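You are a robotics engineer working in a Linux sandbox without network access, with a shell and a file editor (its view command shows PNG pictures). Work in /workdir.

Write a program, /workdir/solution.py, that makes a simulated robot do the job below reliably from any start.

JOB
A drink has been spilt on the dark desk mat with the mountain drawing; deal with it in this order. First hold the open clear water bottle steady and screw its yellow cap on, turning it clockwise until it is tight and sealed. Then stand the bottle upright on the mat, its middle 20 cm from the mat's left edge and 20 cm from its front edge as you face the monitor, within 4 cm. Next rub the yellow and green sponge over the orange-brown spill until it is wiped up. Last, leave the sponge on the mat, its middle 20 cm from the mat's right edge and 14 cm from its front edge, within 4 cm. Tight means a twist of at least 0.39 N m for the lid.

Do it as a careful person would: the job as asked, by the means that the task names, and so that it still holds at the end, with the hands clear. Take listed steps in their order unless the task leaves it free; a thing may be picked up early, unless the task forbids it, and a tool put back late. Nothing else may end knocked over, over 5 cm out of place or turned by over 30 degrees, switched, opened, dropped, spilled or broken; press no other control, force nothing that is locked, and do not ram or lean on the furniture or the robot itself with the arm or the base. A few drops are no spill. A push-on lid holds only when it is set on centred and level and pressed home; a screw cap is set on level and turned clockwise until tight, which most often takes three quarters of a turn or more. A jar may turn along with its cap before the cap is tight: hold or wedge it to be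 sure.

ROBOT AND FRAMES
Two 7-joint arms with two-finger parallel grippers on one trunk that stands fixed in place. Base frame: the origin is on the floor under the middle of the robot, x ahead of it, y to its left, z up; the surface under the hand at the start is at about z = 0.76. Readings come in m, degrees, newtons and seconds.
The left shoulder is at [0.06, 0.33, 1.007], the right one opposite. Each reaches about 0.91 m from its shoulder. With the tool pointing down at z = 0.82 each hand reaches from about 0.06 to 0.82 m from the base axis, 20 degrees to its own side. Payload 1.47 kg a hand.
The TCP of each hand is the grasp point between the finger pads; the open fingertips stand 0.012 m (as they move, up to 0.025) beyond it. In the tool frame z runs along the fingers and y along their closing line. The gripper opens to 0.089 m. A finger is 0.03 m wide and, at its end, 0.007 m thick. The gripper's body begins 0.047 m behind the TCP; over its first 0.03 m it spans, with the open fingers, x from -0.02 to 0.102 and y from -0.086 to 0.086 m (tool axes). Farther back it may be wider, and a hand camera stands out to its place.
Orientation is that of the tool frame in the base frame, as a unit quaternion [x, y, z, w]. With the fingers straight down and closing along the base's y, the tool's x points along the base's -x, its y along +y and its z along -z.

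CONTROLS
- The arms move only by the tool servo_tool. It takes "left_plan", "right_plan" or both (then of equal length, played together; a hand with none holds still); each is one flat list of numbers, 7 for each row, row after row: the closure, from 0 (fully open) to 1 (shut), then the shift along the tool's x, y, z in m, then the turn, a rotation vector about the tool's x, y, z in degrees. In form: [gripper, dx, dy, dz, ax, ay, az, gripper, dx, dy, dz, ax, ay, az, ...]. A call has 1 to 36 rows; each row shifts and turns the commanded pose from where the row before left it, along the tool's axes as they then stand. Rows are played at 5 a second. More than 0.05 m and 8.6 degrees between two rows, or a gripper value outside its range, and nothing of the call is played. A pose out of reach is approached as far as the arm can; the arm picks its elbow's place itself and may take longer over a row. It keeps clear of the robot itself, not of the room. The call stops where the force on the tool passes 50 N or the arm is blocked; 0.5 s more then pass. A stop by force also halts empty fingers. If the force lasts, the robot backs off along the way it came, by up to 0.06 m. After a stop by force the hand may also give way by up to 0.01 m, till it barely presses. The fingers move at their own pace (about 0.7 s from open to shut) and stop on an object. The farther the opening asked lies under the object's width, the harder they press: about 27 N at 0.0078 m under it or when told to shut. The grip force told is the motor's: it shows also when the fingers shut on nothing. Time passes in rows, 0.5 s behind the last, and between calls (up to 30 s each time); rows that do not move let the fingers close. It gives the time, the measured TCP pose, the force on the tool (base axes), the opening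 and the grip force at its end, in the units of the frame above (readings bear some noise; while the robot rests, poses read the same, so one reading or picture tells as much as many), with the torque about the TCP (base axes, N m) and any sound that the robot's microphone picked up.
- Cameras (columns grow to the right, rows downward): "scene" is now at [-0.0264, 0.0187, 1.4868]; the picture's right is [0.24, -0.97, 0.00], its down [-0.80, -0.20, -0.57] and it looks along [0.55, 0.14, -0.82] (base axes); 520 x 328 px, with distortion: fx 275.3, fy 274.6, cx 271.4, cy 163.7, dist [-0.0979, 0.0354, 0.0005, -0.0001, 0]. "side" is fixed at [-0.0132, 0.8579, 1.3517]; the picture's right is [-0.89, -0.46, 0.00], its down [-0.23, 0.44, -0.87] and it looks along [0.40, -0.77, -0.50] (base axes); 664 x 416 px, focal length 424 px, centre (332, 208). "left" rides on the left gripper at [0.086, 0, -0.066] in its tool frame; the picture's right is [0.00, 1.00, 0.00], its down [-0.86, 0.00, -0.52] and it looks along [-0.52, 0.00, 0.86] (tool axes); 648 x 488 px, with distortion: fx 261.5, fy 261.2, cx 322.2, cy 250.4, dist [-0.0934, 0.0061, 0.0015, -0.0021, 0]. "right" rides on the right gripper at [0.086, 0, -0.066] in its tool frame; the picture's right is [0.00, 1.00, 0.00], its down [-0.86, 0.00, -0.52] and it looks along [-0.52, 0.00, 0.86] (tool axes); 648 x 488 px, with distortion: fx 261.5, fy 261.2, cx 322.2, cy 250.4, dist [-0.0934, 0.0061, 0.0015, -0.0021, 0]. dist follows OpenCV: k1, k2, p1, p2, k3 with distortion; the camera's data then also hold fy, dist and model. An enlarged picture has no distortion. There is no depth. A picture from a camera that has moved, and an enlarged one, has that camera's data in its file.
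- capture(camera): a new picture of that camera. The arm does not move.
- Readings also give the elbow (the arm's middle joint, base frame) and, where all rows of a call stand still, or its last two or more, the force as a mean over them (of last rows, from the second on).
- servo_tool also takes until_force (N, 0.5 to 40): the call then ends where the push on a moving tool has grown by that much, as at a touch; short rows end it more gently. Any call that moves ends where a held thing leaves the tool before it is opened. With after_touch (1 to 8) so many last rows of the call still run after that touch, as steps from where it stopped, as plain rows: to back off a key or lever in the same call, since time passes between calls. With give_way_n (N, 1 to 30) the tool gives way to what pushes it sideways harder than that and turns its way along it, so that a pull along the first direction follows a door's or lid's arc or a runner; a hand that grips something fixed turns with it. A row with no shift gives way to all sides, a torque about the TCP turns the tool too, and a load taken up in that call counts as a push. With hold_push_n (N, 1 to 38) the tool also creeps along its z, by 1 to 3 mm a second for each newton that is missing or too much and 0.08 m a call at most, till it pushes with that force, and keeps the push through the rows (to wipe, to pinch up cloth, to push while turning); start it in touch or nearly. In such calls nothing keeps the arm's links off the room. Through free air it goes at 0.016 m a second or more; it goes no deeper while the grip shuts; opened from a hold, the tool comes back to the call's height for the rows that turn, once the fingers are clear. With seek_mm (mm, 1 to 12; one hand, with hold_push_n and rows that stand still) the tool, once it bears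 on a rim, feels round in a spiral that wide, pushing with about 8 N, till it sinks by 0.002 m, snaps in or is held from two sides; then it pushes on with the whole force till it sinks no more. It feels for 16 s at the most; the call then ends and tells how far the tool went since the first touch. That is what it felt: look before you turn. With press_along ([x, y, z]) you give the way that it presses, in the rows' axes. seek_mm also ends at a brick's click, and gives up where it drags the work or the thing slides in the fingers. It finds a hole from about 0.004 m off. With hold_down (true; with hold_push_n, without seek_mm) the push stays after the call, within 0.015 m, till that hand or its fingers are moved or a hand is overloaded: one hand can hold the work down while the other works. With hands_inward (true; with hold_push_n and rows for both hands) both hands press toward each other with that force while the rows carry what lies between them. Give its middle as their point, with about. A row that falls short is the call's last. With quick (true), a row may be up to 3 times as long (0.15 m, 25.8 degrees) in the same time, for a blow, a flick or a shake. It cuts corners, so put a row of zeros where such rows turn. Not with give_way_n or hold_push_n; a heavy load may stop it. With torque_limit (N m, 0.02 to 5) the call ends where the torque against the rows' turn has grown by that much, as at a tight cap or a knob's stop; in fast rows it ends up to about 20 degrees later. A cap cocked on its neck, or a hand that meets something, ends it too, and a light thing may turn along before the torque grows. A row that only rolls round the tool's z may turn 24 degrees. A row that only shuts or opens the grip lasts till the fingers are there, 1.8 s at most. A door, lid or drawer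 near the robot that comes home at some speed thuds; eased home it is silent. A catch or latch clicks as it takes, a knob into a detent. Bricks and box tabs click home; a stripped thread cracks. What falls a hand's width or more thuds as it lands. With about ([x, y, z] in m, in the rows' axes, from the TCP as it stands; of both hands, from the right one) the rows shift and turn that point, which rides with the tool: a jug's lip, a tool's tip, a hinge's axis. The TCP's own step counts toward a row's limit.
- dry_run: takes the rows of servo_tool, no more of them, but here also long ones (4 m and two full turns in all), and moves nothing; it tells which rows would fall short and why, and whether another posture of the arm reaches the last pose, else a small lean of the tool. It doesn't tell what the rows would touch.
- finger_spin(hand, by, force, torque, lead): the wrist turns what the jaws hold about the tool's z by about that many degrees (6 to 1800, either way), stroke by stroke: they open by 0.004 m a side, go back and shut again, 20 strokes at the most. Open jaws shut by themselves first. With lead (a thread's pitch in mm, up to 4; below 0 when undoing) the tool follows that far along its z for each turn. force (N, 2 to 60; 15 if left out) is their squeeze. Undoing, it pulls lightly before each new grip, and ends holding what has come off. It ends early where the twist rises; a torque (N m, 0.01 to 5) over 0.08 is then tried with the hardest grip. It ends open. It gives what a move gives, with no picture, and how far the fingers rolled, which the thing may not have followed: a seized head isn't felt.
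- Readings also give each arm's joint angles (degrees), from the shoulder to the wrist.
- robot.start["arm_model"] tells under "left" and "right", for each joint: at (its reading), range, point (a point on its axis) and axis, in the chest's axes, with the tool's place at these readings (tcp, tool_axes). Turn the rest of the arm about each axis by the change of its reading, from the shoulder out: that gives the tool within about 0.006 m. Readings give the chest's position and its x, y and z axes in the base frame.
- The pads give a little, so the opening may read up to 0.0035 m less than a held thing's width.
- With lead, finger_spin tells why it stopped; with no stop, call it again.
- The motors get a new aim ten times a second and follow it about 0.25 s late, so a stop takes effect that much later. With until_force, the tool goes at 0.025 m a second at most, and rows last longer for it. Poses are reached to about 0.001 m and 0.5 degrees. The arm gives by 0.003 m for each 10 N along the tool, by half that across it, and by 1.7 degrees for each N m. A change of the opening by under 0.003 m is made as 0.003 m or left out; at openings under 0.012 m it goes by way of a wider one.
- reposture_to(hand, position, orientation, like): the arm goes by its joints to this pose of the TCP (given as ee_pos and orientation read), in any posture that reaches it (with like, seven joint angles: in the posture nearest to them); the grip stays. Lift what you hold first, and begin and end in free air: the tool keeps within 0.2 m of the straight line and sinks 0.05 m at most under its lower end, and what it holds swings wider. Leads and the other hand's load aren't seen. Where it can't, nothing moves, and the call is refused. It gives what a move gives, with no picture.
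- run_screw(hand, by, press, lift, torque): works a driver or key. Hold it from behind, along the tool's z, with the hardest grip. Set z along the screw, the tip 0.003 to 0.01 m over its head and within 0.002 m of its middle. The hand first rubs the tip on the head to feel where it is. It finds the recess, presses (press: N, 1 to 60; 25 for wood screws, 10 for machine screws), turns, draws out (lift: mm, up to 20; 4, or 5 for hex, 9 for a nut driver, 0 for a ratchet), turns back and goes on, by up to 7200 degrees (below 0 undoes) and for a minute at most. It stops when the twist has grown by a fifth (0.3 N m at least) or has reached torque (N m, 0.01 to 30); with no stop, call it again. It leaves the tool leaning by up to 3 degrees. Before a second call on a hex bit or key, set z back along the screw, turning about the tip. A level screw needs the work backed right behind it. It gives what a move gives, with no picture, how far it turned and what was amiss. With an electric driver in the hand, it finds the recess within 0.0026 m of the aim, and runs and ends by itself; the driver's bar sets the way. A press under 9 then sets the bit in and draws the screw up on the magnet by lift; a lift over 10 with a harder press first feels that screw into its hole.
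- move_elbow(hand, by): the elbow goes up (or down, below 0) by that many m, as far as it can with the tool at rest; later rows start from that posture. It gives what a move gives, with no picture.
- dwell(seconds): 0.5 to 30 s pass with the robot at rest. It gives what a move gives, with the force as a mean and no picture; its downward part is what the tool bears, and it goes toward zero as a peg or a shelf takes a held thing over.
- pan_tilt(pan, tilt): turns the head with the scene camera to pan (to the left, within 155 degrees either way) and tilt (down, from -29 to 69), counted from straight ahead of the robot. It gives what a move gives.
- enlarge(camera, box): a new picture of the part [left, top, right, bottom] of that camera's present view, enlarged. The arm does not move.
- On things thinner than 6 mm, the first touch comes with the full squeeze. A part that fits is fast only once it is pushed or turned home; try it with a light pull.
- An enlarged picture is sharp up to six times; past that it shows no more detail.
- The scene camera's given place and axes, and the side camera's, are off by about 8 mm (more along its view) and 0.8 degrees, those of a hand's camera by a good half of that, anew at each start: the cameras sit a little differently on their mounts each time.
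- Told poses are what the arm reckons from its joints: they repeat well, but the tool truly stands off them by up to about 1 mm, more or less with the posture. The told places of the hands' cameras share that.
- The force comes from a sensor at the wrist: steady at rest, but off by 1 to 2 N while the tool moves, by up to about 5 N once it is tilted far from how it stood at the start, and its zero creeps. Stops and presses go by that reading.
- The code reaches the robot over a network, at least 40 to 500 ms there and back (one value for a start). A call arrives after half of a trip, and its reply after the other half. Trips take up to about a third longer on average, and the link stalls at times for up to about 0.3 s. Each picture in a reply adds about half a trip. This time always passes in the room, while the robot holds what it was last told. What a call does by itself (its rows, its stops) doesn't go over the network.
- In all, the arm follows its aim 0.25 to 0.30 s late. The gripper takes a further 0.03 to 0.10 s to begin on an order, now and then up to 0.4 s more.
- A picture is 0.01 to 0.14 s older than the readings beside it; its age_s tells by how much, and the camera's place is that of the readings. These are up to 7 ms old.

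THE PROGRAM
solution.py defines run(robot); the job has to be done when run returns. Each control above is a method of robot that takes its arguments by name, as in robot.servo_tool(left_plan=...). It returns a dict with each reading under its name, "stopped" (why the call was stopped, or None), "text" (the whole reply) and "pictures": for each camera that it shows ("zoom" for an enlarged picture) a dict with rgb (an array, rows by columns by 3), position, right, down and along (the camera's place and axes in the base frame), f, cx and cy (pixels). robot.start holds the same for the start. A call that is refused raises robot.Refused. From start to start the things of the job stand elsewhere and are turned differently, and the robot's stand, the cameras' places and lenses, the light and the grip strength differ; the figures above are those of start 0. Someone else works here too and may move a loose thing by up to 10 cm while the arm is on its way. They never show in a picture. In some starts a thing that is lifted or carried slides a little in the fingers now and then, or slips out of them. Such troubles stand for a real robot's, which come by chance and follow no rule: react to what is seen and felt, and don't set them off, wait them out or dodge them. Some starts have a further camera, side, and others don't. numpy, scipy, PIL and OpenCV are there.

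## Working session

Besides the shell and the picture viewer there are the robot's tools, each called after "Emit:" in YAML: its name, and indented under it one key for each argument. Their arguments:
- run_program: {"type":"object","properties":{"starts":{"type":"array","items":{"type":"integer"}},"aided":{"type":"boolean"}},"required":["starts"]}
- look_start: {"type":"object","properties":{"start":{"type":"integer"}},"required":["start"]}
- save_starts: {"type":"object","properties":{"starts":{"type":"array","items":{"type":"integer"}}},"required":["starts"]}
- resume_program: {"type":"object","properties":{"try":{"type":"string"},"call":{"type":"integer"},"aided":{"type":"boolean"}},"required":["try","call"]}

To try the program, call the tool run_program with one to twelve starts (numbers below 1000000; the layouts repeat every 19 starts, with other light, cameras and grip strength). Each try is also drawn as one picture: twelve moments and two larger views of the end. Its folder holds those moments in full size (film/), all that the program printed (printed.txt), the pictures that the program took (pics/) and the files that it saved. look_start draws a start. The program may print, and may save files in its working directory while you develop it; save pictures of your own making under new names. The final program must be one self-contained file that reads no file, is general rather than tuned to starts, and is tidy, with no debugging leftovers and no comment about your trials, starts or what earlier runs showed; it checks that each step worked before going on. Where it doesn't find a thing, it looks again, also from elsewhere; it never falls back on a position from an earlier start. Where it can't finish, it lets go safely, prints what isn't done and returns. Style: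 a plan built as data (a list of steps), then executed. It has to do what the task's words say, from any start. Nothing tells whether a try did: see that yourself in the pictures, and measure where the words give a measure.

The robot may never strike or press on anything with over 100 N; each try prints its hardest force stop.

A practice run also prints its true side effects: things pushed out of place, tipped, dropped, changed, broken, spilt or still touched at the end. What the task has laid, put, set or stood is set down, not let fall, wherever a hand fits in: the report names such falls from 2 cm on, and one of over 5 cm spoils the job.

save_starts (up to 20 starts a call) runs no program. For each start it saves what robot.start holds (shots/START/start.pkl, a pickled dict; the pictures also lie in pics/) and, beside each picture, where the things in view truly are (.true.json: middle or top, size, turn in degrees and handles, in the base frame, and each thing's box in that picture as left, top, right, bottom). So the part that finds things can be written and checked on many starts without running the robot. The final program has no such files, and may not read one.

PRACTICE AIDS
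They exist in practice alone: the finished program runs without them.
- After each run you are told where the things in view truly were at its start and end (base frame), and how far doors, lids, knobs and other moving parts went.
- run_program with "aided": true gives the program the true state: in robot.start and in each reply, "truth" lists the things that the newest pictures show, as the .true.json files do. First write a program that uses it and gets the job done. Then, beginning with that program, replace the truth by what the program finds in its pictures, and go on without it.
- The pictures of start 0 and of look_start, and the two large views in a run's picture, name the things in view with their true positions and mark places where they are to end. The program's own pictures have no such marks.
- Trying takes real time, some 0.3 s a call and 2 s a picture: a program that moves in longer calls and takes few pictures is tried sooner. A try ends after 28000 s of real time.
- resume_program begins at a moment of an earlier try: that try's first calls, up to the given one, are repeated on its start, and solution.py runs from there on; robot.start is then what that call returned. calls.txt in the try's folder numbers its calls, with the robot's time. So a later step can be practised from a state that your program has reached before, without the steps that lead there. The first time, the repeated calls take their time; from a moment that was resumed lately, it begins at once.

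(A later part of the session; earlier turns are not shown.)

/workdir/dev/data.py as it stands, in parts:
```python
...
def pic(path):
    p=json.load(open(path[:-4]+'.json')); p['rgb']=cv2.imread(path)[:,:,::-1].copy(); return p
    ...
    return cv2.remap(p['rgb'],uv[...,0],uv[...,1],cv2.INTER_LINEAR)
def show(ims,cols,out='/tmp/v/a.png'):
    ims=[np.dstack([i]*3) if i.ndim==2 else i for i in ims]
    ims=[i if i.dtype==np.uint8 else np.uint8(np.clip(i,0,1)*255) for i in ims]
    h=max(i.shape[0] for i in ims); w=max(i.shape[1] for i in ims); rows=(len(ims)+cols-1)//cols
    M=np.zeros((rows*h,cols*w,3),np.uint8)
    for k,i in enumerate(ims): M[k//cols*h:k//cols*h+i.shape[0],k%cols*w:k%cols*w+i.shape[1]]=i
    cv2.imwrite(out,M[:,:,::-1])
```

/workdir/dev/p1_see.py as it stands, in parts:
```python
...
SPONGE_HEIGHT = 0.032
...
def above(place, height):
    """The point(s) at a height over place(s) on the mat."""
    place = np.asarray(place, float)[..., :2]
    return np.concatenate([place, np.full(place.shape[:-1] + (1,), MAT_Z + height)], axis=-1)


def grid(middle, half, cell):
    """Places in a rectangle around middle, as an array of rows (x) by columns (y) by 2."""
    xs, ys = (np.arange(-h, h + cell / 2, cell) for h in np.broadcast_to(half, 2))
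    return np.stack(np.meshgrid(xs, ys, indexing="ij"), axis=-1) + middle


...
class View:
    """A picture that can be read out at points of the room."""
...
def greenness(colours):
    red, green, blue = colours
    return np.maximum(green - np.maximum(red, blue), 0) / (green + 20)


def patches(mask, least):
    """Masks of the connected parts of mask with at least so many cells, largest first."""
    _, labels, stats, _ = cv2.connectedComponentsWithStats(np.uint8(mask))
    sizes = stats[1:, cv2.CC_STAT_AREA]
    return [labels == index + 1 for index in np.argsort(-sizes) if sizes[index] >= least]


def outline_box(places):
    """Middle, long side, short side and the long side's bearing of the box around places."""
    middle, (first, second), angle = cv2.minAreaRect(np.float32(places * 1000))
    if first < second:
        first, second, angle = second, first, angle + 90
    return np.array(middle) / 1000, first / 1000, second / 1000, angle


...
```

```bash
cd /workdir; cat dev/p3_job.py
```

```text
# ---------------------------------------------------------------- the job

# Where the things are to end, in the mat's frame.
BOTTLE_GOAL = np.array([0.20 - MAT_HALF[0], MAT_HALF[1] - 0.20])
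SPONGE_GOAL = np.array([0.14 - MAT_HALF[0], 0.20 - MAT_HALF[1]])
GOAL_TOLERANCE = 0.025

HIGH = 0.37                  # a hand at this height is clear of everything on the mat
HOVER = 0.06                 # the left hand measures a rim from this far over it
OVER_NECK = RING_HEIGHT + HOVER
HOLD_HEIGHT = 0.111
HOLD_PITCH = 25.0
HOLD_SHORT = 0.003           # the grasp point stays this short of the bottle's axis
HOLD_POSTURE = (10, 0, 10, 130, 110, 40, 30)
APPROACH = (0.14, 0.10, 0.065, 0.033, HOLD_SHORT)
CARRY_LIFT = 0.010
CAP_OPENING = 0.05
TIP_REACH = 0.023            # of the fingertips past the grasp point, at that opening
WRIST_EASY, WRIST_WOUND, WRIST_END = -135.0, 145.0, -165.0
TIGHT_TWIST = 0.39
AIMED_TWIST = 0.52
SPONGE_GRIP_HEIGHT = 0.029
SPONGE_CARRY_HEIGHT = 0.048
SPONGE_OPENING = 0.08
SPONGE_SQUEEZED = 0.03
WIPE_PUSH = 7.0

# The holding hand and forearm seen from above: (distance behind the bottle, radius).
HOLDER_OUTLINE = ((0.0, 0.05), (0.055, 0.08), (0.12, 0.06), (0.2, 0.09))
# Corners of the open downward hand with its camera: (along its yaw, to either side).
SPONGE_HAND_OUTLINE = ((0.04, 0.055), (0.02, 0.082), (-0.02, 0.082), (-0.12, 0.02))


class Job:
    """What is known of the desk, and the steps that change it."""

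    def __init__(self, robot):
        self.link = Link(robot)
        self.left, self.right = Hand(self.link, "left"), Hand(self.link, "right")
        self.mat = self.bottle = self.cap = self.sponge = self.spill = None
        self.camera_error = np.zeros(2)   # of what the hovering left camera measures, in its hand's frame
        self.holding_bottle = False
        self.capped = False
        self.sponge_squeeze = 0.0         # grip force on the sponge when it was taken; 0 while it is not held

    # ------------------------------------------------------------ looking

    def lookouts(self, hand):
        """Views of the mat from where the hand is, from the head, then from several other places."""
        if hand.pitch > 80:
            yield hand.look()
        yield self.link.look("scene")
        hand.rise(HIGH)
        for x, y, wrist in ((-0.08, 0.2, -135), (-0.13, 0.04, -135), (0.0, 0.3, -60), (0.03, 0.1, -100)):
            place = self.mat.place([x, y * hand.sign])
            hand.move(above(place, HIGH + 0.03), hand.yaw_at(place, wrist))
            yield hand.look()

    def search(self, name, hand, see):
        for view in self.lookouts(hand):
            found = see(view, self.mat.middle, MAT_HALF + 0.06)
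            if found is not None:
                return found
        raise Trouble(f"the {name} is nowhere to be seen")

    def see_neck(self, view, middle, half):
        if self.capped:
            return see_cap(view, middle, half, RING_HEIGHT + 0.002)
        return see_ring(view, middle, half)

    def park(self, hand):
        """Bring the downward hand up and to its own side."""
        place = hand.shoulder + [0.3, -0.1 * hand.sign]
        hand.rise(HIGH)
        hand.go(above(place, HIGH + 0.03))
        hand.go(above(place, HIGH + 0.03), hand.yaw_at(place, WRIST_EASY))

    def survey(self):
        """Find the mat and the things on it."""
        for hand in (self.left, self.right):
            self.park(hand)
        for pan, tilt in ((0, 56), (20, 50), (-20, 62)):
            self.link.call("pan_tilt", pan=pan, tilt=tilt)
            views = [self.link.look(camera) for camera in ("right", "left", "scene")]
            self.mat = see_mat(views)
            if self.mat is not None:
                break
            for hand in (self.left, self.right):
                hand.go(hand.position + [0, 0.02 * hand.sign, 0.05])
        else:
            raise Trouble("the mat is nowhere to be seen")
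        self.spill = self.search("spill", self.right, lambda view, *_: see_spill(view, self.mat))
        self.sponge = self.search("sponge", self.right, see_sponge)
        self.bottle = self.search("bottle", self.left, self.see_neck)
        self.cap = self.search("cap", self.left, see_cap)

    def sight_neck(self, wrist=None):
        """Measure the bottle's place from just over its neck, following it if it has been moved."""
        for _ in range(5):
            yaw = self.left.yaw if wrist is None else self.left.yaw_at(self.bottle, wrist)
            target = above(self.bottle, OVER_NECK)
            if length(target - self.left.position) > 0.01 or abs(yaw - self.left.yaw) > 5:
                self.left.rise(OVER_NECK)
                self.left.go(target, yaw)
            view = self.left.look()
            rough = self.see_neck(view, self.bottle, 0.13)
            exact = None if rough is None else see_rim(view, rough, RING_HEIGHT, RING_RADIUS)
            if rough is not None and length(rough - self.bottle) > 0.02:
                self.bottle = rough
            elif exact is None:
                self.left.rise(HIGH)
                self.bottle = self.search("bottle", self.left, self.see_neck)
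            else:
                self.bottle = exact - turned(self.left.yaw) @ self.camera_error
                return self.bottle
        raise Trouble("the bottle's neck cannot be measured")

    def calibrate_on_neck(self, first_wrist, second_wrist):
        """Sight the neck from two sides: the camera's error turns with the hand, the neck does not."""
        for _ in range(3):
            first, first_turn = self.sight_neck(first_wrist), turned(self.left.yaw)
            second, second_turn = self.sight_neck(second_wrist), turned(self.left.yaw)
            error = np.linalg.solve(first_turn - second_turn, first - second)
            if length(self.camera_error + error) < 0.016:
                self.camera_error = self.camera_error + error
                self.bottle = second - second_turn @ error
                return
        raise Trouble("the sightings of the neck disagree")

    # ------------------------------------------------------------ the bottle

    def hold_yaw(self, place):
        """The direction in which the right hand reaches for a bottle that stands at place."""
        def awkwardness(slant):
            way = unit(self.right.outward(place) + slant)
            rearmost = max(self.mat.local(place - back * way)[0] + radius for back, radius in HOLDER_OUTLINE[1:])
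            fold = length(place - 0.34 * way - self.right.shoulder)
            return abs(slant - 25) + 1500 * max(rearmost - SHELF_FRONT + 0.01, 0) + 1000 * max(0.24 - fold, 0)
        return self.right.outward(place) + min(range(0, 61, 5), key=awkwardness)

    def hold_pose(self, place, yaw, back=HOLD_SHORT, lift=0.0):
        return above(place - back * unit(yaw), HOLD_HEIGHT + lift), yaw, HOLD_PITCH

    def ready_pose(self):
        """Where the right arm changes between pointing down and pointing sideways."""
        return above(self.right.shoulder + [0.34, 0.2], HIGH - 0.02), 62.0, HOLD_PITCH

    def approach_bottle(self):
        """Bring the open right hand around the bottle in short steps; False if it was moved meanwhile."""
        place, yaw = self.bottle, self.hold_yaw(self.bottle)
        self.right.go(*self.hold_pose(place, yaw, APPROACH[0], 0.07))
        self.right.go(*self.hold_pose(place, yaw, APPROACH[0]), speed=0.1)
        for back in APPROACH[1:]:
            if length(self.sight_neck() - place) > 0.004:
                return False
            if not self.right.move(*self.hold_pose(place, yaw, back), speed=0.025, until_force=2.5):
                return False
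        return length(self.sight_neck() - place) < 0.004

    def back_off(self):
        """Draw the open right hand straight back and up."""
        right = self.right
        along = (self.bottle - right.position[:2]) @ unit(right.yaw)
        behind = right.position[:2] - np.clip(0.11 - along, 0, 0.13) * unit(right.yaw)
        right.go(above(behind, HOLD_HEIGHT + 0.005), pitch=HOLD_PITCH, speed=0.08)
        right.go(*self.ready_pose())

    def hold_bottle(self):
        """Take the bottle from the side with the right hand, while the left one watches it."""
        if self.holding_bottle:
            return
        if self.right.pitch > 80:
            self.park(self.left)
            self.right.reposture(*self.ready_pose(), HOLD_POSTURE)
        self.left.grip(CAP_OPENING)
        self.calibrate_on_neck(WRIST_EASY + 90, WRIST_EASY)
        for _ in range(5):
            if self.approach_bottle():
                self.close_on_bottle()
                if self.holding_bottle:
                    return
                self.right.grip(FULL_OPENING, steps=3)
            self.back_off()
            self.sight_neck()
        raise Trouble("the right hand gets no hold of the bottle")

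    def close_on_bottle(self):
        self.right.grip(2 * BOTTLE_RADIUS - 0.006, steps=5)
        self.right.grip(0.0)
        self.holding_bottle = abs(self.right.width + 0.004 - 2 * BOTTLE_RADIUS) < 0.006

    def let_go_of_bottle(self):
        if self.holding_bottle:
            self.right.grip(FULL_OPENING, steps=6)
            self.holding_bottle = False
            self.back_off()

    def carry_bottle(self, goal):
        """Carry the bottle just over the mat; wherever it sags, stand it down and take it anew."""
        right = self.right
        for _ in range(8):
            self.hold_bottle()
            start, start_yaw, unloaded = self.bottle, right.yaw, right.force[2]
            lift = CARRY_LIFT + (0 if self.way_is_free(start, goal) else SPONGE_HEIGHT)
            self.left.rise(HIGH)
            carried = right.move(*self.hold_pose(start, start_yaw, lift=lift), speed=0.02)
            count = int(length(goal - start) / 0.04) + 1
            for share in np.linspace(0, 1, count + 1)[1:]:
                if not carried or unloaded - right.force[2] < 2.5:
                    break
                yaw = start_yaw + share * (self.hold_yaw(goal) - start_yaw)
                pose = self.hold_pose(start + share * (goal - start), yaw, lift=lift)
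                carried = right.move(*pose, speed=0.025, until_force=2.0)
            self.stand_bottle_down()
            if length(self.bottle - goal) < 0.01:
                return
        raise Trouble("the bottle cannot be carried")

    def stand_bottle_down(self):
        """Lower the bottle onto the mat, let it find its own stand and hold it again."""
        right = self.right
        right.move(above(right.position, HOLD_HEIGHT - 0.002), pitch=HOLD_PITCH, speed=0.008, until_force=2.5)
        right.grip(FULL_OPENING, steps=7)
        self.holding_bottle = False
        self.bottle = expected = right.position[:2] + HOLD_SHORT * unit(right.yaw)
        if length(self.sight_neck(WRIST_EASY) - expected) < 0.012:
            right.go(*self.hold_pose(self.bottle, right.yaw), speed=0.03)
            self.close_on_bottle()
        if not self.holding_bottle:
            right.grip(FULL_OPENING, steps=3)
            self.back_off()

    def way_is_free(self, start, goal):
        """Whether the bottle's foot passes the sponge and the loose cap without coming nearer than it may."""
        ends = self.sponge.middle + np.outer([-0.02, 0.02], unit(self.sponge.yaw))
        things = [(end, 0.04) for end in ends] + ([] if self.capped else [(self.cap, CAP_RADIUS)])
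        return all(distance_to_path(place, start, goal) >= min(radius + BOTTLE_RADIUS + 0.015, length(place - start))
                   for place, radius in things)

    def is_clear(self, place, radius):
        """Whether a thing of that radius can stand at place, off the spill and the sponge."""
        return (length(self.spill - place).min() > radius + 0.015
                and length(self.sponge.middle - place) > radius + 0.07)

    def room_for_cap(self, bottle, cap):
        """The gap between the left hand at the cap and the right hand at the bottle."""
        camera = cap - 0.1 * unit(self.left.yaw_at(cap, WRIST_WOUND))
        wrist = cap - 0.076 * unit(self.left.outward(cap))
        way = unit(self.hold_yaw(bottle))
        return min(length(bottle - back * way - place) - radius - size
                   for back, radius in HOLDER_OUTLINE
                   for place, size in ((cap, 0.065), (camera, 0.03), (wrist, 0.055)))

    def suits_screwing(self, place):
        """Whether the left hand can both reach the cap and turn freely over a bottle at place."""
        return self.mat.local(place)[0] < 0.11 and self.room_for_cap(place, self.cap) > 0.015

    def make_room(self):
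        """Hold the bottle at a spot that leaves the left hand room, shifting it if need be."""
        for _ in range(4):
            self.hold_bottle()
            if self.suits_screwing(self.bottle):
                return
            spots = self.mat.place(grid([-0.01, 0.1], [0.1, 0.26], 0.02)).reshape(-1, 2)
            spots = [spot for spot in spots if self.is_clear(spot, BOTTLE_RADIUS)
                     and length(spot - self.right.shoulder) > 0.47
                     and length(spot - self.mat.place(BOTTLE_GOAL)) > 0.07]
            self.carry_bottle(min(spots, key=lambda spot: length(spot - self.bottle)
                                  + 20 * max(0.028 - self.room_for_cap(spot, self.cap), 0)
                                  + 0.2 * (not self.way_is_free(self.bottle, spot))))
        raise Trouble("there is no room to take the cap")

    # ------------------------------------------------------------ the cap

    def sight_cap(self):
        """Measure the cap from just over it; False if it is no longer where it was seen."""
        left = self.left
        yaw = left.yaw_at(self.cap, WRIST_WOUND)
        left.rise(OVER_NECK)
        left.go(above(self.cap, OVER_NECK), yaw)
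        for _ in range(3):
            left.go(above(self.cap, HOVER), yaw, speed=0.1)
            view = left.look()
            rough = see_cap(view, self.cap, 0.05)
            exact = None if rough is None else see_rim(view, rough, 0.0, CAP_RADIUS)
            if exact is None:
                return False
            self.cap = exact - turned(left.yaw) @ self.camera_error
            if length(self.cap - left.position[:2]) < 0.01:
                return True
        return False

    def cap_in_hand(self, drop):
        """Where the camera sees the held cap, in the hand's frame; its rim is drop under the grasp point."""
        left = self.left
        if abs(left.width - 2 * CAP_RADIUS) > 0.003:
            return None
        middle = see_rim(left.look(), left.position[:2] + turned(left.yaw) @ self.camera_error,
                         left.position[2] - drop - MAT_Z, CAP_RADIUS)
        return None if middle is None else (middle - left.position[:2]) @ turned(left.yaw)

    def pinch_cap(self):
        """Feel for the mat beside the cap and close on it; gives the grasp point's height, or None."""
        left = self.left
        left.go(above(self.cap, TIP_REACH + CAP_HEIGHT + 0.005), speed=0.05)
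        left.move(above(self.cap, TIP_REACH - 0.008), speed=0.012, until_force=3)
        touch = left.position[2] - MAT_Z
        if touch > TIP_REACH + 0.006:
            return None
        left.go(above(self.cap, touch + 0.003))
        left.grip(2 * CAP_RADIUS - 0.002, steps=4)
        left.grip(0.0)
        return left.position[2] - MAT_Z

    def put_cap_down(self, drop):
        left = self.left
        if left.width > CAP_HEIGHT / 2:
            if length(left.position[:2] - self.cap) > 0.02:
                left.rise(OVER_NECK)
                left.go(above(self.cap, OVER_NECK))
            left.move(above(self.cap, min(drop + 0.025, left.position[2] - MAT_Z)))
            left.move(above(self.cap, drop), speed=0.012, until_force=3)
        left.grip(CAP_OPENING, steps=3)

    def seat_cap(self, aim, drop):
        """Lower the held cap onto the neck; False if it stays up on the rim."""
        left = self.left
        seated = MAT_Z + SEAT_HEIGHT + drop
        if not left.move(above(aim, SEAT_HEIGHT + drop + 0.014), speed=0.03):
            return False
        left.move(above(aim, SEAT_HEIGHT + drop - 0.006), speed=0.008, until_force=3)
        if left.position[2] > seated + 0.0025:
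            left.play([left.row()] * 2, hold_push_n=6, seek_mm=4)
        return left.position[2] < seated + 0.0025 and left.width > CAP_RADIUS

    def set_cap_on(self):
        """Fetch the cap and set it level on the neck of the held bottle."""
        left = self.left
        for _ in range(7):
            self.make_room()
            self.calibrate_on_neck(WRIST_WOUND - 180, WRIST_WOUND)
            drop = self.pinch_cap() if self.sight_cap() else None
            if drop is not None:
                taken = self.cap_in_hand(drop)
                if (taken is not None and length(taken - self.camera_error) < 0.004
                        and left.move(above(self.cap, OVER_NECK))
                        and left.move(above(self.bottle, OVER_NECK), left.yaw_at(self.bottle, WRIST_WOUND))):
                    now = self.cap_in_hand(drop)
                    if now is not None and length(now - taken) < 0.001 and self.seat_cap(self.bottle, drop):
                        return
                self.put_cap_down(drop)
            left.rise(OVER_NECK)
            self.cap = self.search("cap", left, see_cap)
        raise Trouble("the cap does not get onto the neck")

    def tighten_cap(self):
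        """Turn the cap down briskly while it runs free, then in small steps until it is tight."""
        left = self.left
        left.play([left.row()] * 3, hold_push_n=4)
        rest, top = left.torque[2], left.position[2]
        twist = best = 0.0
        for _ in range(45):
            if left.joints[6] < WRIST_END + 8:
                left.grip(CAP_OPENING)
                left.roll(-150, 15)
                left.grip(0.0, steps=4)
            if twist < 0.08:
                left.roll(min(left.joints[6] - WRIST_END - 4, 200), 6, hold_push_n=4, torque_limit=0.12)
            left.roll(3.5, 2, rest=2)
            twist = left.torque[2] - rest
            best = max(best, twist)
            if twist >= AIMED_TWIST:
                break
        sunk = top - left.position[2]
        left.grip(CAP_OPENING, steps=4)
        left.rise(OVER_NECK)
        if best < TIGHT_TWIST or sunk < 0.0015:
            raise Trouble("the cap is not tight")
        self.capped = True
        self.sight_neck()

    def stand_bottle(self):
        """Stand the bottle at its place and take both hands away."""
        self.carry_bottle(self.mat.place(BOTTLE_GOAL))
        self.let_go_of_bottle()
        if length(self.sight_neck() - self.mat.place(BOTTLE_GOAL)) > GOAL_TOLERANCE:
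            raise Trouble("the bottle does not stand at its place")
        self.park(self.left)

    # ------------------------------------------------------------ the sponge

    def point_down(self, yaw):
        """Have the right hand point down with that yaw, high over the mat and well off the monitor."""
        right = self.right
        place = right.shoulder + [0.31, 0.15]
        wrist = right.wrist_at(self.sponge.middle, yaw)
        like = (right.outward(place), -15, 0, 115, 0, 85, wrist)
        right.rise(HIGH - 0.05)
        right.reposture(above(place, HIGH - 0.03), right.yaw_at(self.sponge.middle, wrist), 90.0, like)

    def sponge_yaw(self):
        """The yaw along the sponge that keeps the camera on the robot's side."""
        return wrap(2 * (self.sponge.yaw - self.mat.yaw + 15)) / 2 + self.mat.yaw - 15

    def shelf_gap(self):
        """The gap between the shelf and the open hand around the sponge."""
        corners = np.array([[x, y] for x, y in SPONGE_HAND_OUTLINE for y in (y, -y)])
        return SHELF_FRONT - self.mat.local(self.sponge.middle + corners @ turned(self.sponge_yaw()).T)[:, 0].max()

    def draw_sponge_out(self):
        """Slide the sponge toward the middle of the mat under the fingertips."""
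        right = self.right
        self.point_down(self.mat.yaw - 10)
        right.grip(0.02)
        lean = 0.009 * unit(right.yaw)
        right.go(above(self.sponge.middle - 8 * lean, 0.25), pitch=70)
        right.go(above(self.sponge.middle - 2 * lean, SPONGE_HEIGHT + 0.06), pitch=70)
        seen = see_sponge(right.look(), self.sponge.middle, 0.08)
        if seen is None:
            return
        start = seen.middle - lean
        way = self.mat.place([-0.1, -0.15]) - start
        right.move(above(start, SPONGE_HEIGHT + 0.012), pitch=70, speed=0.025, until_force=4)
        way = Rotation.from_quat(right.orientation).inv().apply([*(0.005 * way / length(way)), 0])
        down = Rotation.from_quat(right.orientation).inv().apply([0, 0, -1])
        right.play([right.row()] * 3 + [right.row(way)] * 11, hold_push_n=5, press_along=down.tolist())
        right.rise(SPONGE_HEIGHT + 0.05)
        right.go(above(right.position[:2] - 6 * lean, 0.25))

    def take_sponge(self):
        """Take the sponge from above, across its width."""
        right = self.right
        for _ in range(7):
            if self.sponge_squeeze:
                return
            if right.pitch < 80 or abs(wrap(self.sponge_yaw() - right.yaw)) > 25:
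                self.point_down(self.sponge_yaw())
            right.rise(0.25)
            self.sponge = self.search("sponge", right, see_sponge)
            turn = wrap(2 * (self.sponge.yaw - right.yaw)) / 2
            if self.shelf_gap() < 0.005:
                self.draw_sponge_out()
            elif abs(turn) < 30:
                right.grip(SPONGE_OPENING)
                right.go(above(self.sponge.middle, 0.25), right.yaw + turn)
                self.pinch_sponge()
        if not self.sponge_squeeze:
            raise Trouble("the right hand gets no hold of the sponge")

    def pinch_sponge(self):
        """Look once more from close by, go down around the sponge and squeeze it."""
        right = self.right
        right.go(above(self.sponge.middle, SPONGE_HEIGHT + 0.05))
        seen = see_sponge(right.look(), self.sponge.middle, 0.17)
        if seen is None or length(seen.middle - self.sponge.middle) > 0.02:
            return
        self.sponge = seen
        right.go(above(seen.middle, SPONGE_HEIGHT + 0.025), right.yaw + wrap(2 * (seen.yaw - right.yaw)) / 2)
        if not right.move(above(seen.middle, SPONGE_GRIP_HEIGHT), speed=0.025, until_force=3):
            return
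        seen = see_sponge(right.look(), seen.middle, 0.1)
        if seen is None or length(seen.middle - self.sponge.middle) > 0.012:
            return
        right.grip(SPONGE_SIZE[1], steps=3)
        right.grip(SPONGE_SQUEEZED, steps=4, rise=0.004)
        if right.squeeze > 4:
            self.sponge_squeeze = float(right.squeeze)
        else:
            right.grip(SPONGE_OPENING, steps=4)

    def has_sponge(self):
        return self.right.squeeze > 0.55 * self.sponge_squeeze

    def easy_yaw(self, place):
        """A yaw at place that leaves the right wrist about as it is, but off its stops."""
        return self.right.yaw_at(place, np.clip(self.right.joints[6], -140, 140))

    def bring_sponge(self, place, yaw):
        """Carry the sponge low to place and set it on the mat; False if it has slipped."""
        right = self.right
        for point in (right.position[:2], place):
            if not right.move(above(point, SPONGE_CARRY_HEIGHT), yaw if point is place else None, speed=0.1):
                return False
        right.move(above(place, SPONGE_GRIP_HEIGHT), speed=0.015, until_force=3)
        return self.has_sponge() and right.position[2] < MAT_Z + SPONGE_CARRY_HEIGHT - 0.003

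    def let_go_of_sponge(self):
        right = self.right
        if self.sponge_squeeze:
            right.move(above(right.position, SPONGE_GRIP_HEIGHT + 0.004), speed=0.015, until_force=3)
            right.grip(FULL_OPENING, steps=6)
            self.sponge, self.sponge_squeeze = Sponge(right.position[:2], right.yaw), 0.0
            right.rise(0.25)

    def rub(self, margin):
        """Rub to and fro over the whole spill, along the fingers' closing line; False if the sponge slips."""
        right = self.right
        yaw = self.easy_yaw(self.spill.mean(axis=0))
        spill = self.spill @ turned(yaw)
        low, high = spill.min(axis=0) - margin, spill.max(axis=0) + margin
        first, last = low[0] + SPONGE_SIZE[0] / 2, high[0] - SPONGE_SIZE[0] / 2
        step = (high[1] - low[1]) / 6
        strokes = ([right.row((0, step, 0))] * 6 + [right.row((0, -step, 0))] * 6) * 3
        for lane in np.linspace(first, last, int(abs(last - first) / 0.055) + 2):
            if not (self.bring_sponge(turned(yaw) @ [lane, low[1]], yaw)
                    and right.play([right.row((0, 0, 0.001))] * 3, hold_push_n=WIPE_PUSH)
                    and right.play(strokes, hold_push_n=WIPE_PUSH)):
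                return False
        return self.has_sponge()

    def spill_is_gone(self):
        low, high = self.spill.min(axis=0), self.spill.max(axis=0)
        places = grid((low + high) / 2, (high - low) / 2 + 0.028, 0.001)
        return (see_film(self.link.look_closely("scene", above(places, 0)), places) < 0.00003
                or see_film(self.link.look_closely("left", above(places, 0)), places) < 0.00003)

    def wipe_spill(self):
        """Rub the sponge over the spill until no trace of it is to be seen."""
        self.point_down(self.sponge_yaw())
        spill = see_spill(self.right.look(), self.mat)
        if spill is not None:
            self.spill = np.vstack([self.spill, spill])
        aside = self.mat.place(SPONGE_GOAL)
        for attempt in range(10):
            self.take_sponge()
            if not (self.rub(0.025 + 0.001 * attempt) and self.bring_sponge(aside, self.easy_yaw(aside))):
                self.let_go_of_sponge()
            elif self.spill_is_gone():
                return
        raise Trouble("a trace of the spill stays on the mat")

    def leave_sponge(self):
        """Set the sponge down at its place and take the hand away."""
        goal = self.mat.place(SPONGE_GOAL)
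        for _ in range(5):
            self.take_sponge()
            if length(self.right.position[:2] - goal) > 0.005:
                self.bring_sponge(goal, self.easy_yaw(goal))
            self.let_go_of_sponge()
            self.sponge = self.search("sponge", self.right, see_sponge)
            if length(self.sponge.middle - goal) < GOAL_TOLERANCE:
                self.park(self.right)
                return
        raise Trouble("the sponge does not lie at its place")

    # ------------------------------------------------------------ ending

    def check_places(self):
        """With both hands away, see that bottle and sponge are still at their places, or put them back."""
        self.bottle = self.search("bottle", self.left, self.see_neck)
        if length(self.bottle - self.mat.place(BOTTLE_GOAL)) > GOAL_TOLERANCE:
            self.stand_bottle()
            self.point_down(self.sponge_yaw())
        self.sponge = self.search("sponge", self.right, see_sponge)
        if length(self.sponge.middle - self.mat.place(SPONGE_GOAL)) > GOAL_TOLERANCE:
            self.leave_sponge()

    def give_up(self):
        pass


PLAN = [
    ("find the mat and the things on it", Job.survey),
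    ("hold the bottle steady", Job.hold_bottle),
    ("set the cap on the bottle", Job.set_cap_on),
    ("screw the cap tight", Job.tighten_cap),
    ("stand the bottle at its place", Job.stand_bottle),
    ("wipe up the spill", Job.wipe_spill),
    ("leave the sponge at its place", Job.leave_sponge),
    ("check that all has stayed in place", Job.check_places),
]


def run(robot):
    job = Job(robot)
    for index, (name, step) in enumerate(PLAN):
        try:
            step(job)
        except Trouble as trouble:
            job.give_up()
            print(f"Stopped: {trouble}. Not done: {'; '.join(name for name, _ in PLAN[index:])}.")
            return
        print(f"Done: {name}.")
```

```bash
cd /workdir; cat dev/p9_log.py dev/build.sh; ls runs/008_start10 runs/008_start10/pics | head -100; grep -n "wipe_spill" runs/008_start10/log.txt
```

```text
# ---- dev logging
def _instrument():
    import functools
    np.set_printoptions(precision=4, suppress=True, linewidth=200, threshold=12)
    out = open('log.txt', 'w', buffering=1); depth = [0]; last = {}
    def log(*a): print('  ' * depth[0] + ' '.join(str(x) for x in a), file=out)
    globals()['log'] = log
    call = Link.call
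    def logged(self, control, **kw):
        try: r = call(self, control, **kw)
        except Trouble as t:
            log('REFUSED', t); raise
        last['n'] = last.get('n', 0) + 1
        h = kw.get('hand') or ('left' if 'left_plan' in kw else 'right' if 'right_plan' in kw else None)
        o = {k: v for k, v in kw.items() if not k.endswith('_plan') and k not in ('hand', 'position', 'orientation', 'like')}
        s = f"#{last['n']} {control[:5]} {o or ''}"
        if h:
            s += f" {h[0].upper()} t={r['clock']} p={r[h+'_ee_pos']} F={r[h+'_ft_force']} Tz={r[h+'_torque'][2]} w={r[h+'_grip_width']}/{r[h+'_gripper_force']} q={[round(x) for x in r[h+'_joint angles']]}".replace(', ', ',')
        extra = [l for l in r['text'].split('\n') if not l.startswith(('left_', 'right_', 'left joints', 'right joints', 'clock', 'chest', 'head', 'taken'))]
        if extra: s += ' !! ' + ' | '.join(extra).replace('the force on the tool changed by as much as was asked', 'TOUCH').split('; the commanded pose')[0][:220]
        for t in r.get('truth') or []:
            if t['name'] in ('lid', 'water bottle', 'sponge'):
                v = (t['centre'], t.get('tilt'), t.get('yaw') if t['name'] != 'sponge' else t.get('top_z'))
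                if last.get(t['name']) != v: s += f" <{t['name'][:3]} {v}>".replace(', ', ',')
                last[t['name']] = v
        log(s); return r
    Link.call = logged
    def wrapf(f, name, enter):
        @functools.wraps(f)
        def g(*a, **k):
            if enter: log('>', name); depth[0] += 1
            try: r = f(*a, **k)
            except Trouble as t:
                log('TROUBLE', t); raise
            finally:
                if enter: depth[0] -= 1
            if r is not None or not enter: log('=', name, r if np.ndim(r if not isinstance(r, tuple) else 0) < 2 else (len(r), r.mean(0) if len(r) else None))
            return r
        return g
    quiet = {'lookouts', 'hold_yaw', 'hold_pose', 'ready_pose', 'way_is_free', 'is_clear', 'room_for_cap', 'see_neck', 'sponge_yaw', 'easy_yaw', 'has_sponge'}
    for n, f in list(vars(Job).items()):
        if callable(f) and not n.startswith('_') and n not in quiet: setattr(Job, n, wrapf(f, n, True))
    for n, f in list(globals().items()):
        if n.startswith('see_'): globals()[n] = wrapf(f, n, False)
    PLAN[:] = [type(p)(*[getattr(Job, x.__name__) if callable(x) else x for x in p]) if hasattr(p, '_fields') else tuple(getattr(Job, x.__name__) if callable(x) else x for x in p) for p in PLAN]
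_instrument()
#!/bin/bash
# build.sh [final | extra files...]
cd /workdir/dev
if [ "$1" = final ]; then cat p1_see.py p2_hand.py p3_job.py > ../solution.py; else cat p1_see.py p2_hand.py p3_job.py p9_log.py "$@" > ../solution.py; fi
python3 -m py_compile ../solution.py; rm -rf ../__pycache__
runs/008_start10:
calls.txt
film
film.png
log.txt
pics
printed.txt
solution.py

runs/008_start10/pics:
000_left.json
000_left.png
000_right.json
000_right.png
000_scene.json
000_scene.png
000_side.json
000_side.png
008_right.json
008_right.png
009_left.json
009_left.png
010_scene.json
010_scene.png
011_right.json
011_right.png
012_right.json
012_right.png
013_left.json
013_left.png
014_left.json
014_left.png
021_left.json
021_left.png
024_left.json
024_left.png
027_left.json
027_left.png
030_left.json
030_left.png
032_left.json
032_left.png
034_left.json
034_left.png
037_left.json
037_left.png
050_left.json
050_left.png
057_left.json
057_left.png
060_left.json
060_left.png
063_left.json
063_left.png
071_left.json
071_left.png
075_left.json
075_left.png
092_left.json
092_left.png
106_left.json
106_left.png
114_left.json
114_left.png
120_right.json
120_right.png
121_right.json
121_right.png
127_right.json
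127_right.png
135_right.json
135_right.png
141_right.json
141_right.png
149_right.json
149_right.png
154_right.json
154_right.png
157_right.json
157_right.png
159_right.json
159_right.png
164_right.json
164_right.png
167_right.json
167_right.png
169_right.json
169_right.png
173_right.json
173_right.png
177_right.json
177_right.png
179_right.json
179_right.png
183_right.json
183_right.png
186_right.json
186_right.png
189_right.json
189_right.png
206:> wipe_spill
```

```bash
cd /workdir; sed -n '206,400p' runs/008_start10/log.txt | sed -E 's/ +/ /g; s/q=\[[^]]*\]//' | cut -c1-200
```

```text
> wipe_spill
 > point_down
 #96 repos R t=161.8 p=[0.3701,-0.1802,1.1028] F=[0.1,0.3,0.0] Tz=-0.02 w=0.0888/0.0 
 #97 captu {'camera': 'right'}
 = see_spill (1051, array([ 0.4027, -0.0679]))
 > take_sponge
 > search
 #98 captu {'camera': 'right'}
 = see_sponge Sponge(middle=array([ 0.5563, -0.0971]), yaw=76.37300109863281)
 = search Sponge(middle=array([ 0.5563, -0.0971]), yaw=76.37300109863281)
 > shelf_gap
 = shelf_gap -0.0064396860299812675
 > draw_sponge_out
 > point_down
 #99 repos R t=164.7 p=[0.3702,-0.1804,1.103] F=[0.4,-0.1,-0.1] Tz=-0.01 w=0.0888/0.0 
 #100 servo R t=166.5 p=[0.3702,-0.1804,1.103] F=[0.3,-0.3,0.0] Tz=-0.01 w=0.0204/0.1 
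 #101 servo R t=168.5 p=[0.4845,-0.083,1.013] F=[0.1,-0.1,0.0] Tz=0.0 w=0.0204/0.0 
 #102 servo R t=170.5 p=[0.5396,-0.0937,0.8544] F=[0.4,0.1,-0.3] Tz=0.0 w=0.0204/0.1 
 #103 captu {'camera': 'right'}
 = see_sponge Sponge(middle=array([ 0.5523, -0.0981]), yaw=76.60750579833984)
 #104 servo {'until_force': 4} R t=173.3 p=[0.5433,-0.0952,0.8186] F=[-0.4,-0.1,2.6] Tz=0.0 w=0.0204/0.0  !! stopped in row 10 (right hand): TOUCH
 #105 servo {'hold_push_n': 5, 'press_along': [0.3395598231934165, -0.007414598640856876, 0.9405552350605737]} R t=176.7 p=[0.4912,-0.1113,0.8174] F=[0.3,2.0,5.1] Tz=0.07 w=0.0204/0.0  <spo ([0.523,-0
 #106 servo R t=177.7 p=[0.4904,-0.114,0.8413] F=[0.1,-0.3,-0.6] Tz=0.01 w=0.0204/0.1  <spo ([0.553,-0.095,0.779],None,0.795)>
 #107 servo R t=179.7 p=[0.4371,-0.103,1.0133] F=[0.5,-0.2,-0.1] Tz=-0.02 w=0.0204/0.1 
 > point_down
 #108 servo R t=181.2 p=[0.4376,-0.1039,1.0828] F=[0.1,-0.1,-0.1] Tz=-0.01 w=0.0204/0.1 
 #109 repos R t=183.7 p=[0.3701,-0.1799,1.1029] F=[0.3,0.3,-0.1] Tz=-0.01 w=0.0204/0.2 
 > search
 #110 captu {'camera': 'right'}
 = see_sponge Sponge(middle=array([ 0.5557, -0.092 ]), yaw=90.0)
 = search Sponge(middle=array([ 0.5557, -0.092 ]), yaw=90.0)
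 > shelf_gap
 = shelf_gap -0.003615885374493366
 > draw_sponge_out
 > point_down
 #111 repos R t=186.5 p=[0.37,-0.1803,1.1028] F=[0.1,-0.1,-0.2] Tz=-0.01 w=0.0204/0.0 
 #112 servo R t=187.7 p=[0.3701,-0.1802,1.1029] F=[0.4,-0.3,-0.2] Tz=-0.01 w=0.0204/0.1 
 #113 servo R t=189.7 p=[0.4848,-0.0785,1.0129] F=[0.4,-0.2,-0.2] Tz=0.0 w=0.0204/0.1 
 #114 servo R t=191.8 p=[0.5382,-0.0895,0.8554] F=[0.2,-0.2,-0.1] Tz=0.0 w=0.0204/0.1 
 #115 captu {'camera': 'right'}
 = see_sponge Sponge(middle=array([ 0.5502, -0.0934]), yaw=88.26429748535156)
 #116 servo {'until_force': 4} R t=194.5 p=[0.5408,-0.0906,0.8196] F=[-0.1,-0.3,2.3] Tz=-0.01 w=0.0204/0.1  !! stopped in row 10 (right hand): TOUCH <spo ([0.552,-0.095,0.779],None,0.796)>
 #117 servo {'hold_push_n': 5, 'press_along': [0.3441225282185988, 0.0023799841534220614, 0.9389217332919015]} R t=197.9 p=[0.4898,-0.1095,0.8166] F=[-0.1,1.3,3.2] Tz=0.05 w=0.0208/0.3  <spo ([0.523,-
 #118 servo R t=198.9 p=[0.4892,-0.1105,0.8428] F=[0.1,-0.2,-0.4] Tz=0.0 w=0.0204/0.1  <spo ([0.521,-0.104,0.805],None,0.847)>
 #119 servo R t=201.0 p=[0.4362,-0.1012,1.0134] F=[0.2,-0.1,-0.1] Tz=-0.01 w=0.0204/0.0  <spo ([0.512,-0.067,0.779],None,0.795)>
 > point_down
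 #120 servo R t=202.4 p=[0.4365,-0.1015,1.0827] F=[0.3,0.0,-0.3] Tz=-0.01 w=0.0204/0.0 
 #121 repos R t=204.7 p=[0.3698,-0.1799,1.1031] F=[0.4,-0.3,-0.1] Tz=-0.01 w=0.0204/0.1 
 > search
 #122 captu {'camera': 'right'}
 = see_sponge Sponge(middle=array([ 0.514 , -0.0631]), yaw=99.09027767181396)
 = search Sponge(middle=array([ 0.514 , -0.0631]), yaw=99.09027767181396)
 > shelf_gap
 = shelf_gap 0.03635456560989564
 #123 servo R t=206.5 p=[0.3701,-0.1798,1.1031] F=[0.5,-0.3,-0.1] Tz=-0.01 w=0.0796/0.0 
 #124 servo R t=208.7 p=[0.5139,-0.063,1.0125] F=[0.1,-0.2,-0.2] Tz=-0.01 w=0.0796/0.0 
 > pinch_sponge
 #125 servo R t=210.7 p=[0.5142,-0.0638,0.8456] F=[0.4,-0.2,0.1] Tz=0.0 w=0.0796/0.0 
 #126 captu {'camera': 'right'}
 = see_sponge Sponge(middle=array([ 0.514 , -0.0674]), yaw=98.74616241455078)
 #127 servo R t=211.9 p=[0.5143,-0.0678,0.8198] F=[0.2,-0.5,0.1] Tz=-0.01 w=0.0796/0.0 
 #128 servo {'until_force': 3} R t=213.9 p=[0.5137,-0.0666,0.7926] F=[0.3,-0.2,0.0] Tz=0.0 w=0.0796/0.1 
 #129 captu {'camera': 'right'}
 = see_sponge None
 #130 servo R t=216.4 p=[0.5136,-0.0664,1.0128] F=[0.3,-0.2,-0.2] Tz=-0.01 w=0.0796/0.1 
 > search
 #131 captu {'camera': 'right'}
 = see_sponge Sponge(middle=array([ 0.512 , -0.0639]), yaw=98.53076648712158)
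 = search Sponge(middle=array([ 0.512 , -0.0639]), yaw=98.53076648712158)
 > shelf_gap
 = shelf_gap 0.03842035546783279
 #132 servo R t=217.8 p=[0.5137,-0.0664,1.0125] F=[0.4,-0.1,-0.4] Tz=-0.01 w=0.0796/0.1 
 #133 servo R t=218.8 p=[0.5125,-0.0638,1.0133] F=[0.2,0.1,-0.2] Tz=-0.01 w=0.0796/0.0 
 > pinch_sponge
 #134 servo R t=220.9 p=[0.5107,-0.0635,0.845] F=[0.2,-0.3,-0.3] Tz=-0.01 w=0.0796/0.1 
 #135 captu {'camera': 'right'}
 = see_sponge Sponge(middle=array([ 0.514 , -0.0676]), yaw=98.13010311126709)
 #136 servo R t=222.0 p=[0.5141,-0.0671,0.82] F=[0.2,0.3,0.0] Tz=-0.01 w=0.0796/0.1 
 #137 servo {'until_force': 3} R t=224.1 p=[0.5146,-0.0681,0.7914] F=[0.2,-0.4,-0.1] Tz=-0.01 w=0.0796/0.1 
 #138 captu {'camera': 'right'}
 = see_sponge None
 #139 servo R t=226.6 p=[0.5143,-0.0666,1.0138] F=[0.4,0.1,-0.2] Tz=-0.01 w=0.0796/0.0 
 > search
 #140 captu {'camera': 'right'}
 = see_sponge Sponge(middle=array([ 0.5116, -0.0637]), yaw=98.13010215759277)
 = search Sponge(middle=array([ 0.5116, -0.0637]), yaw=98.13010215759277)
 > shelf_gap
 = shelf_gap 0.03884317209525723
 #141 servo R t=228.1 p=[0.5143,-0.0667,1.0135] F=[0.3,-0.2,-0.2] Tz=-0.02 w=0.0796/0.0 
 #142 servo R t=229.1 p=[0.5122,-0.0641,1.0133] F=[0.4,-0.3,-0.2] Tz=-0.02 w=0.0796/0.1 
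 > pinch_sponge
 #143 servo R t=231.2 p=[0.5108,-0.0635,0.8448] F=[0.3,-0.4,-0.2] Tz=-0.01 w=0.0796/0.1 
 #144 captu {'camera': 'right'}
 = see_sponge Sponge(middle=array([ 0.514 , -0.0676]), yaw=98.74616432189941)
 #145 servo R t=232.3 p=[0.514,-0.0676,0.8201] F=[0.3,0.1,-0.1] Tz=-0.01 w=0.0796/0.1 
 #146 servo {'until_force': 3} R t=234.3 p=[0.5142,-0.0676,0.7921] F=[0.2,-0.1,0.1] Tz=-0.01 w=0.0796/0.1 
 #147 captu {'camera': 'right'}
 = see_sponge None
 #148 servo R t=236.9 p=[0.5138,-0.0674,1.0132] F=[-0.1,-0.2,-0.4] Tz=-0.01 w=0.0796/0.1 
 > search
 #149 captu {'camera': 'right'}
 = see_sponge Sponge(middle=array([ 0.5118, -0.0641]), yaw=98.74616241455078)
 = search Sponge(middle=array([ 0.5118, -0.0641]), yaw=98.74616241455078)
 > shelf_gap
 = shelf_gap 0.03863482292647161
 #150 servo R t=238.3 p=[0.5139,-0.0674,1.0129] F=[0.1,-0.1,-0.4] Tz=-0.01 w=0.0796/0.0 
 #151 servo R t=239.3 p=[0.5114,-0.0641,1.0127] F=[0.1,-0.1,-0.3] Tz=-0.01 w=0.0796/0.0 
 > pinch_sponge
 #152 servo R t=241.3 p=[0.5113,-0.0648,0.8455] F=[0.0,0.0,-0.1] Tz=-0.01 w=0.0796/0.1 
 #153 captu {'camera': 'right'}
 = see_sponge Sponge(middle=array([ 0.5142, -0.0672]), yaw=98.74616241455078)
 #154 servo R t=242.5 p=[0.5141,-0.0676,0.8195] F=[0.3,-0.3,0.1] Tz=-0.01 w=0.0796/0.1 
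 #155 servo {'until_force': 3} R t=244.5 p=[0.5137,-0.067,0.7922] F=[0.1,-0.2,0.0] Tz=-0.01 w=0.0796/0.0 
 #156 captu {'camera': 'right'}
 = see_sponge None
 #157 servo R t=247.1 p=[0.5135,-0.0669,1.0135] F=[0.3,-0.4,-0.1] Tz=-0.01 w=0.0796/0.0 
 > search
 #158 captu {'camera': 'right'}
 = see_sponge Sponge(middle=array([ 0.512, -0.064]), yaw=98.53076553344727)
 = search Sponge(middle=array([ 0.512, -0.064]), yaw=98.53076553344727)
 > shelf_gap
 = shelf_gap 0.03843367516078397
 #159 servo R t=248.4 p=[0.5135,-0.0667,1.0132] F=[0.1,-0.2,-0.1] Tz=-0.01 w=0.0796/0.0 
 #160 servo R t=249.5 p=[0.5123,-0.0644,1.0133] F=[0.1,-0.3,0.0] Tz=0.0 w=0.0796/0.0 
 > pinch_sponge
 #161 servo R t=251.5 p=[0.5119,-0.0651,0.8445] F=[0.0,-0.4,-0.5] Tz=0.0 w=0.0796/0.0 
 #162 captu {'camera': 'right'}
 = see_sponge Sponge(middle=array([ 0.5142, -0.0677]), yaw=98.65254211425781)
 #163 servo R t=252.7 p=[0.5141,-0.067,0.8201] F=[0.0,0.0,0.0] Tz=-0.01 w=0.0796/0.1 
 #164 servo {'until_force': 3} R t=254.7 p=[0.5143,-0.0675,0.7916] F=[-0.1,-0.5,-0.3] Tz=-0.01 w=0.0796/0.1 
 #165 captu {'camera': 'right'}
 = see_sponge None
 TROUBLE the right hand gets no hold of the sponge
 TROUBLE the right hand gets no hold of the sponge
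> give_up
```

View /workdir/runs/008_start10/film.png

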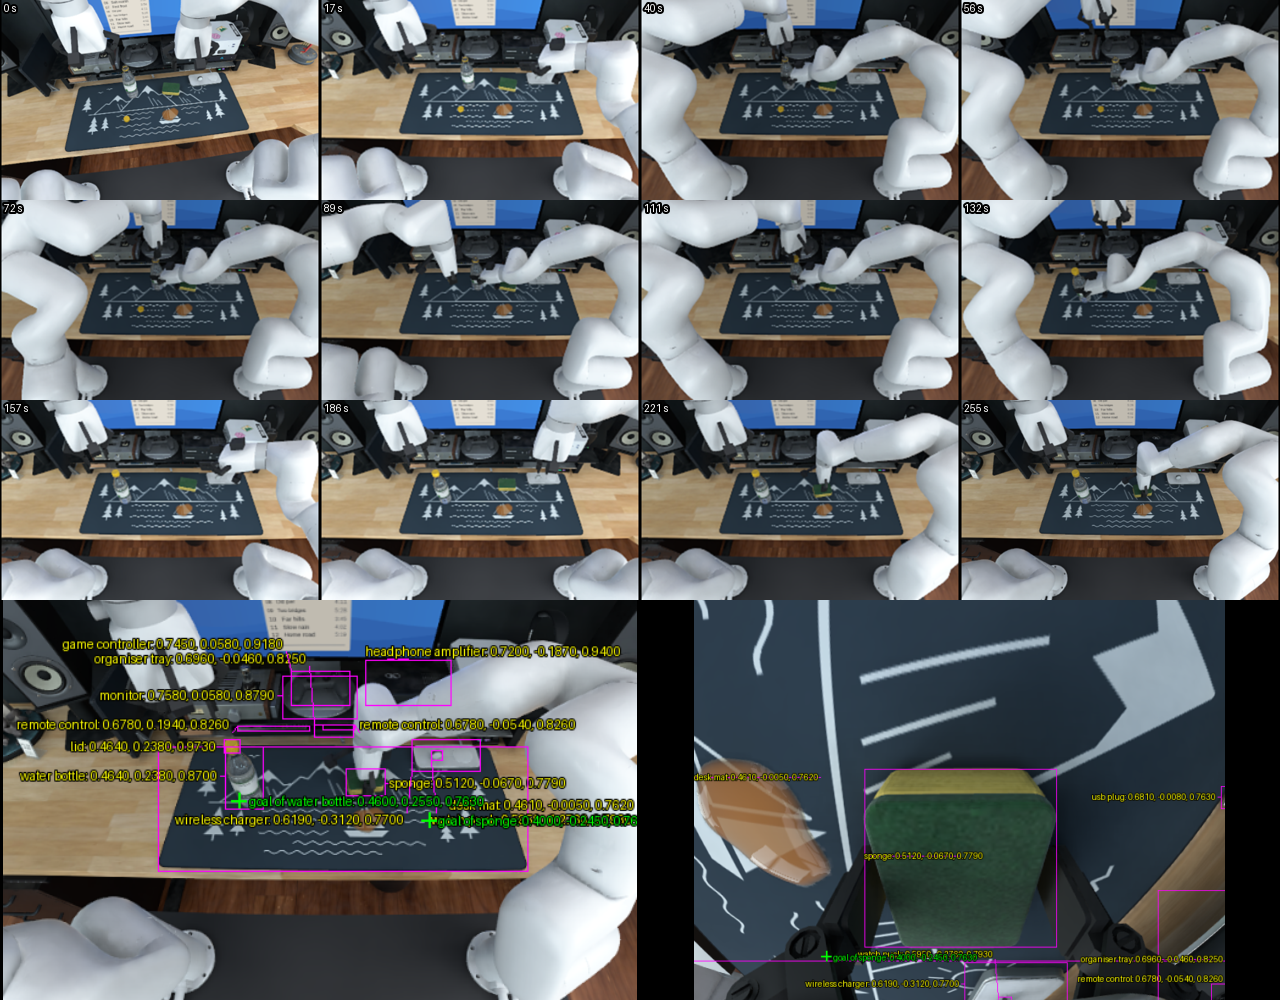

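```bash
cd /workdir; cat dev/data.py; cat > /tmp/t.py <<'E'
import sys; sys.path.insert(0,'/workdir/dev')
exec(open('/workdir/dev/p1_see.py').read())
from data import *
v=View(pic('/workdir/runs/008_start10/pics/189_right.png'))
cell=0.0015
places = grid([0.514,-0.0677], 0.1, cell)
colours = v.colours(above(places, SPONGE_HEIGHT - 0.003))
face=greenness(colours)>0.05
face = cv2.morphologyEx(cv2.medianBlur(np.uint8(face), 5), cv2.MORPH_OPEN, np.ones((7, 7)))
for p in patches(face,100): print(p.sum()*cell**2, outline_box(places[p]))
im=np.uint8(np.moveaxis(colours,0,-1))
cv2.imwrite('/tmp/v/a.png',cv2.resize(np.hstack([im[...,::-1],np.dstack([face*255]*3)]),None,fx=4,fy=4))
E
python3 /tmp/t.py
```

```text
import pickle,json,glob,numpy as np,cv2,os
np.set_printoptions(precision=4,suppress=True,linewidth=200)
def start(s):
    d=pickle.load(open(f'/workdir/shots/{s}/start.pkl','rb'))
    T={}
    for f in glob.glob(f'/workdir/shots/{s}/pics/*.true.json'):
        for t in json.load(open(f))['things']:
            T[t['name']+('_top' if 'top' in t else '')]=t
    T['mat']=np.array(T['desk mat_top']['top'][:2])+[0.0405,-0.015]
    T.setdefault('lid',{'centre':[T['mat'][0]-0.0605,T['mat'][1]+0.155,0.77]})
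    return d,T
STARTS=sorted(int(x) for x in os.listdir('/workdir/shots'))
def pic(path):
    p=json.load(open(path[:-4]+'.json')); p['rgb']=cv2.imread(path)[:,:,::-1].copy(); return p
def project(p,X):
    d=np.asarray(X,float)-np.array(p['position']); z=d@np.array(p['along']); x=d@np.array(p['right'])/z; y=d@np.array(p['down'])/z
    k1,k2,p1,p2,k3=p.get('dist',[0]*5); r=x*x+y*y; g=1+k1*r+k2*r*r+k3*r**3
    return np.stack([p['f']*(x*g+2*p1*x*y+p2*(r+2*x*x))+p['cx'],p.get('fy',p['f'])*(y*g+p1*(r+2*y*y)+2*p2*x*y)+p['cy']],-1)
def rect(p,c,z,half,res):
    t=np.arange(-half,half,res); X,Y=np.meshgrid(c[0]-t,c[1]-t,indexing='ij')
    uv=project(p,np.stack([X,Y,np.full_like(X,z)],-1)).astype(np.float32)
    return cv2.remap(p['rgb'],uv[...,0],uv[...,1],cv2.INTER_LINEAR)
def show(ims,cols,out='/tmp/v/a.png'):
    ims=[np.dstack([i]*3) if i.ndim==2 else i for i in ims]
    ims=[i if i.dtype==np.uint8 else np.uint8(np.clip(i,0,1)*255) for i in ims]
    h=max(i.shape[0] for i in ims); w=max(i.shape[1] for i in ims); rows=(len(ims)+cols-1)//cols
    M=np.zeros((rows*h,cols*w,3),np.uint8)
    for k,i in enumerate(ims): M[k//cols*h:k//cols*h+i.shape[0],k%cols*w:k%cols*w+i.shape[1]]=i
    cv2.imwrite(out,M[:,:,::-1])
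0.0066240000000000005 (array([ 0.5118, -0.0643]), 0.10077722930908203, 0.06775601196289062, 98.88066005706787)
```

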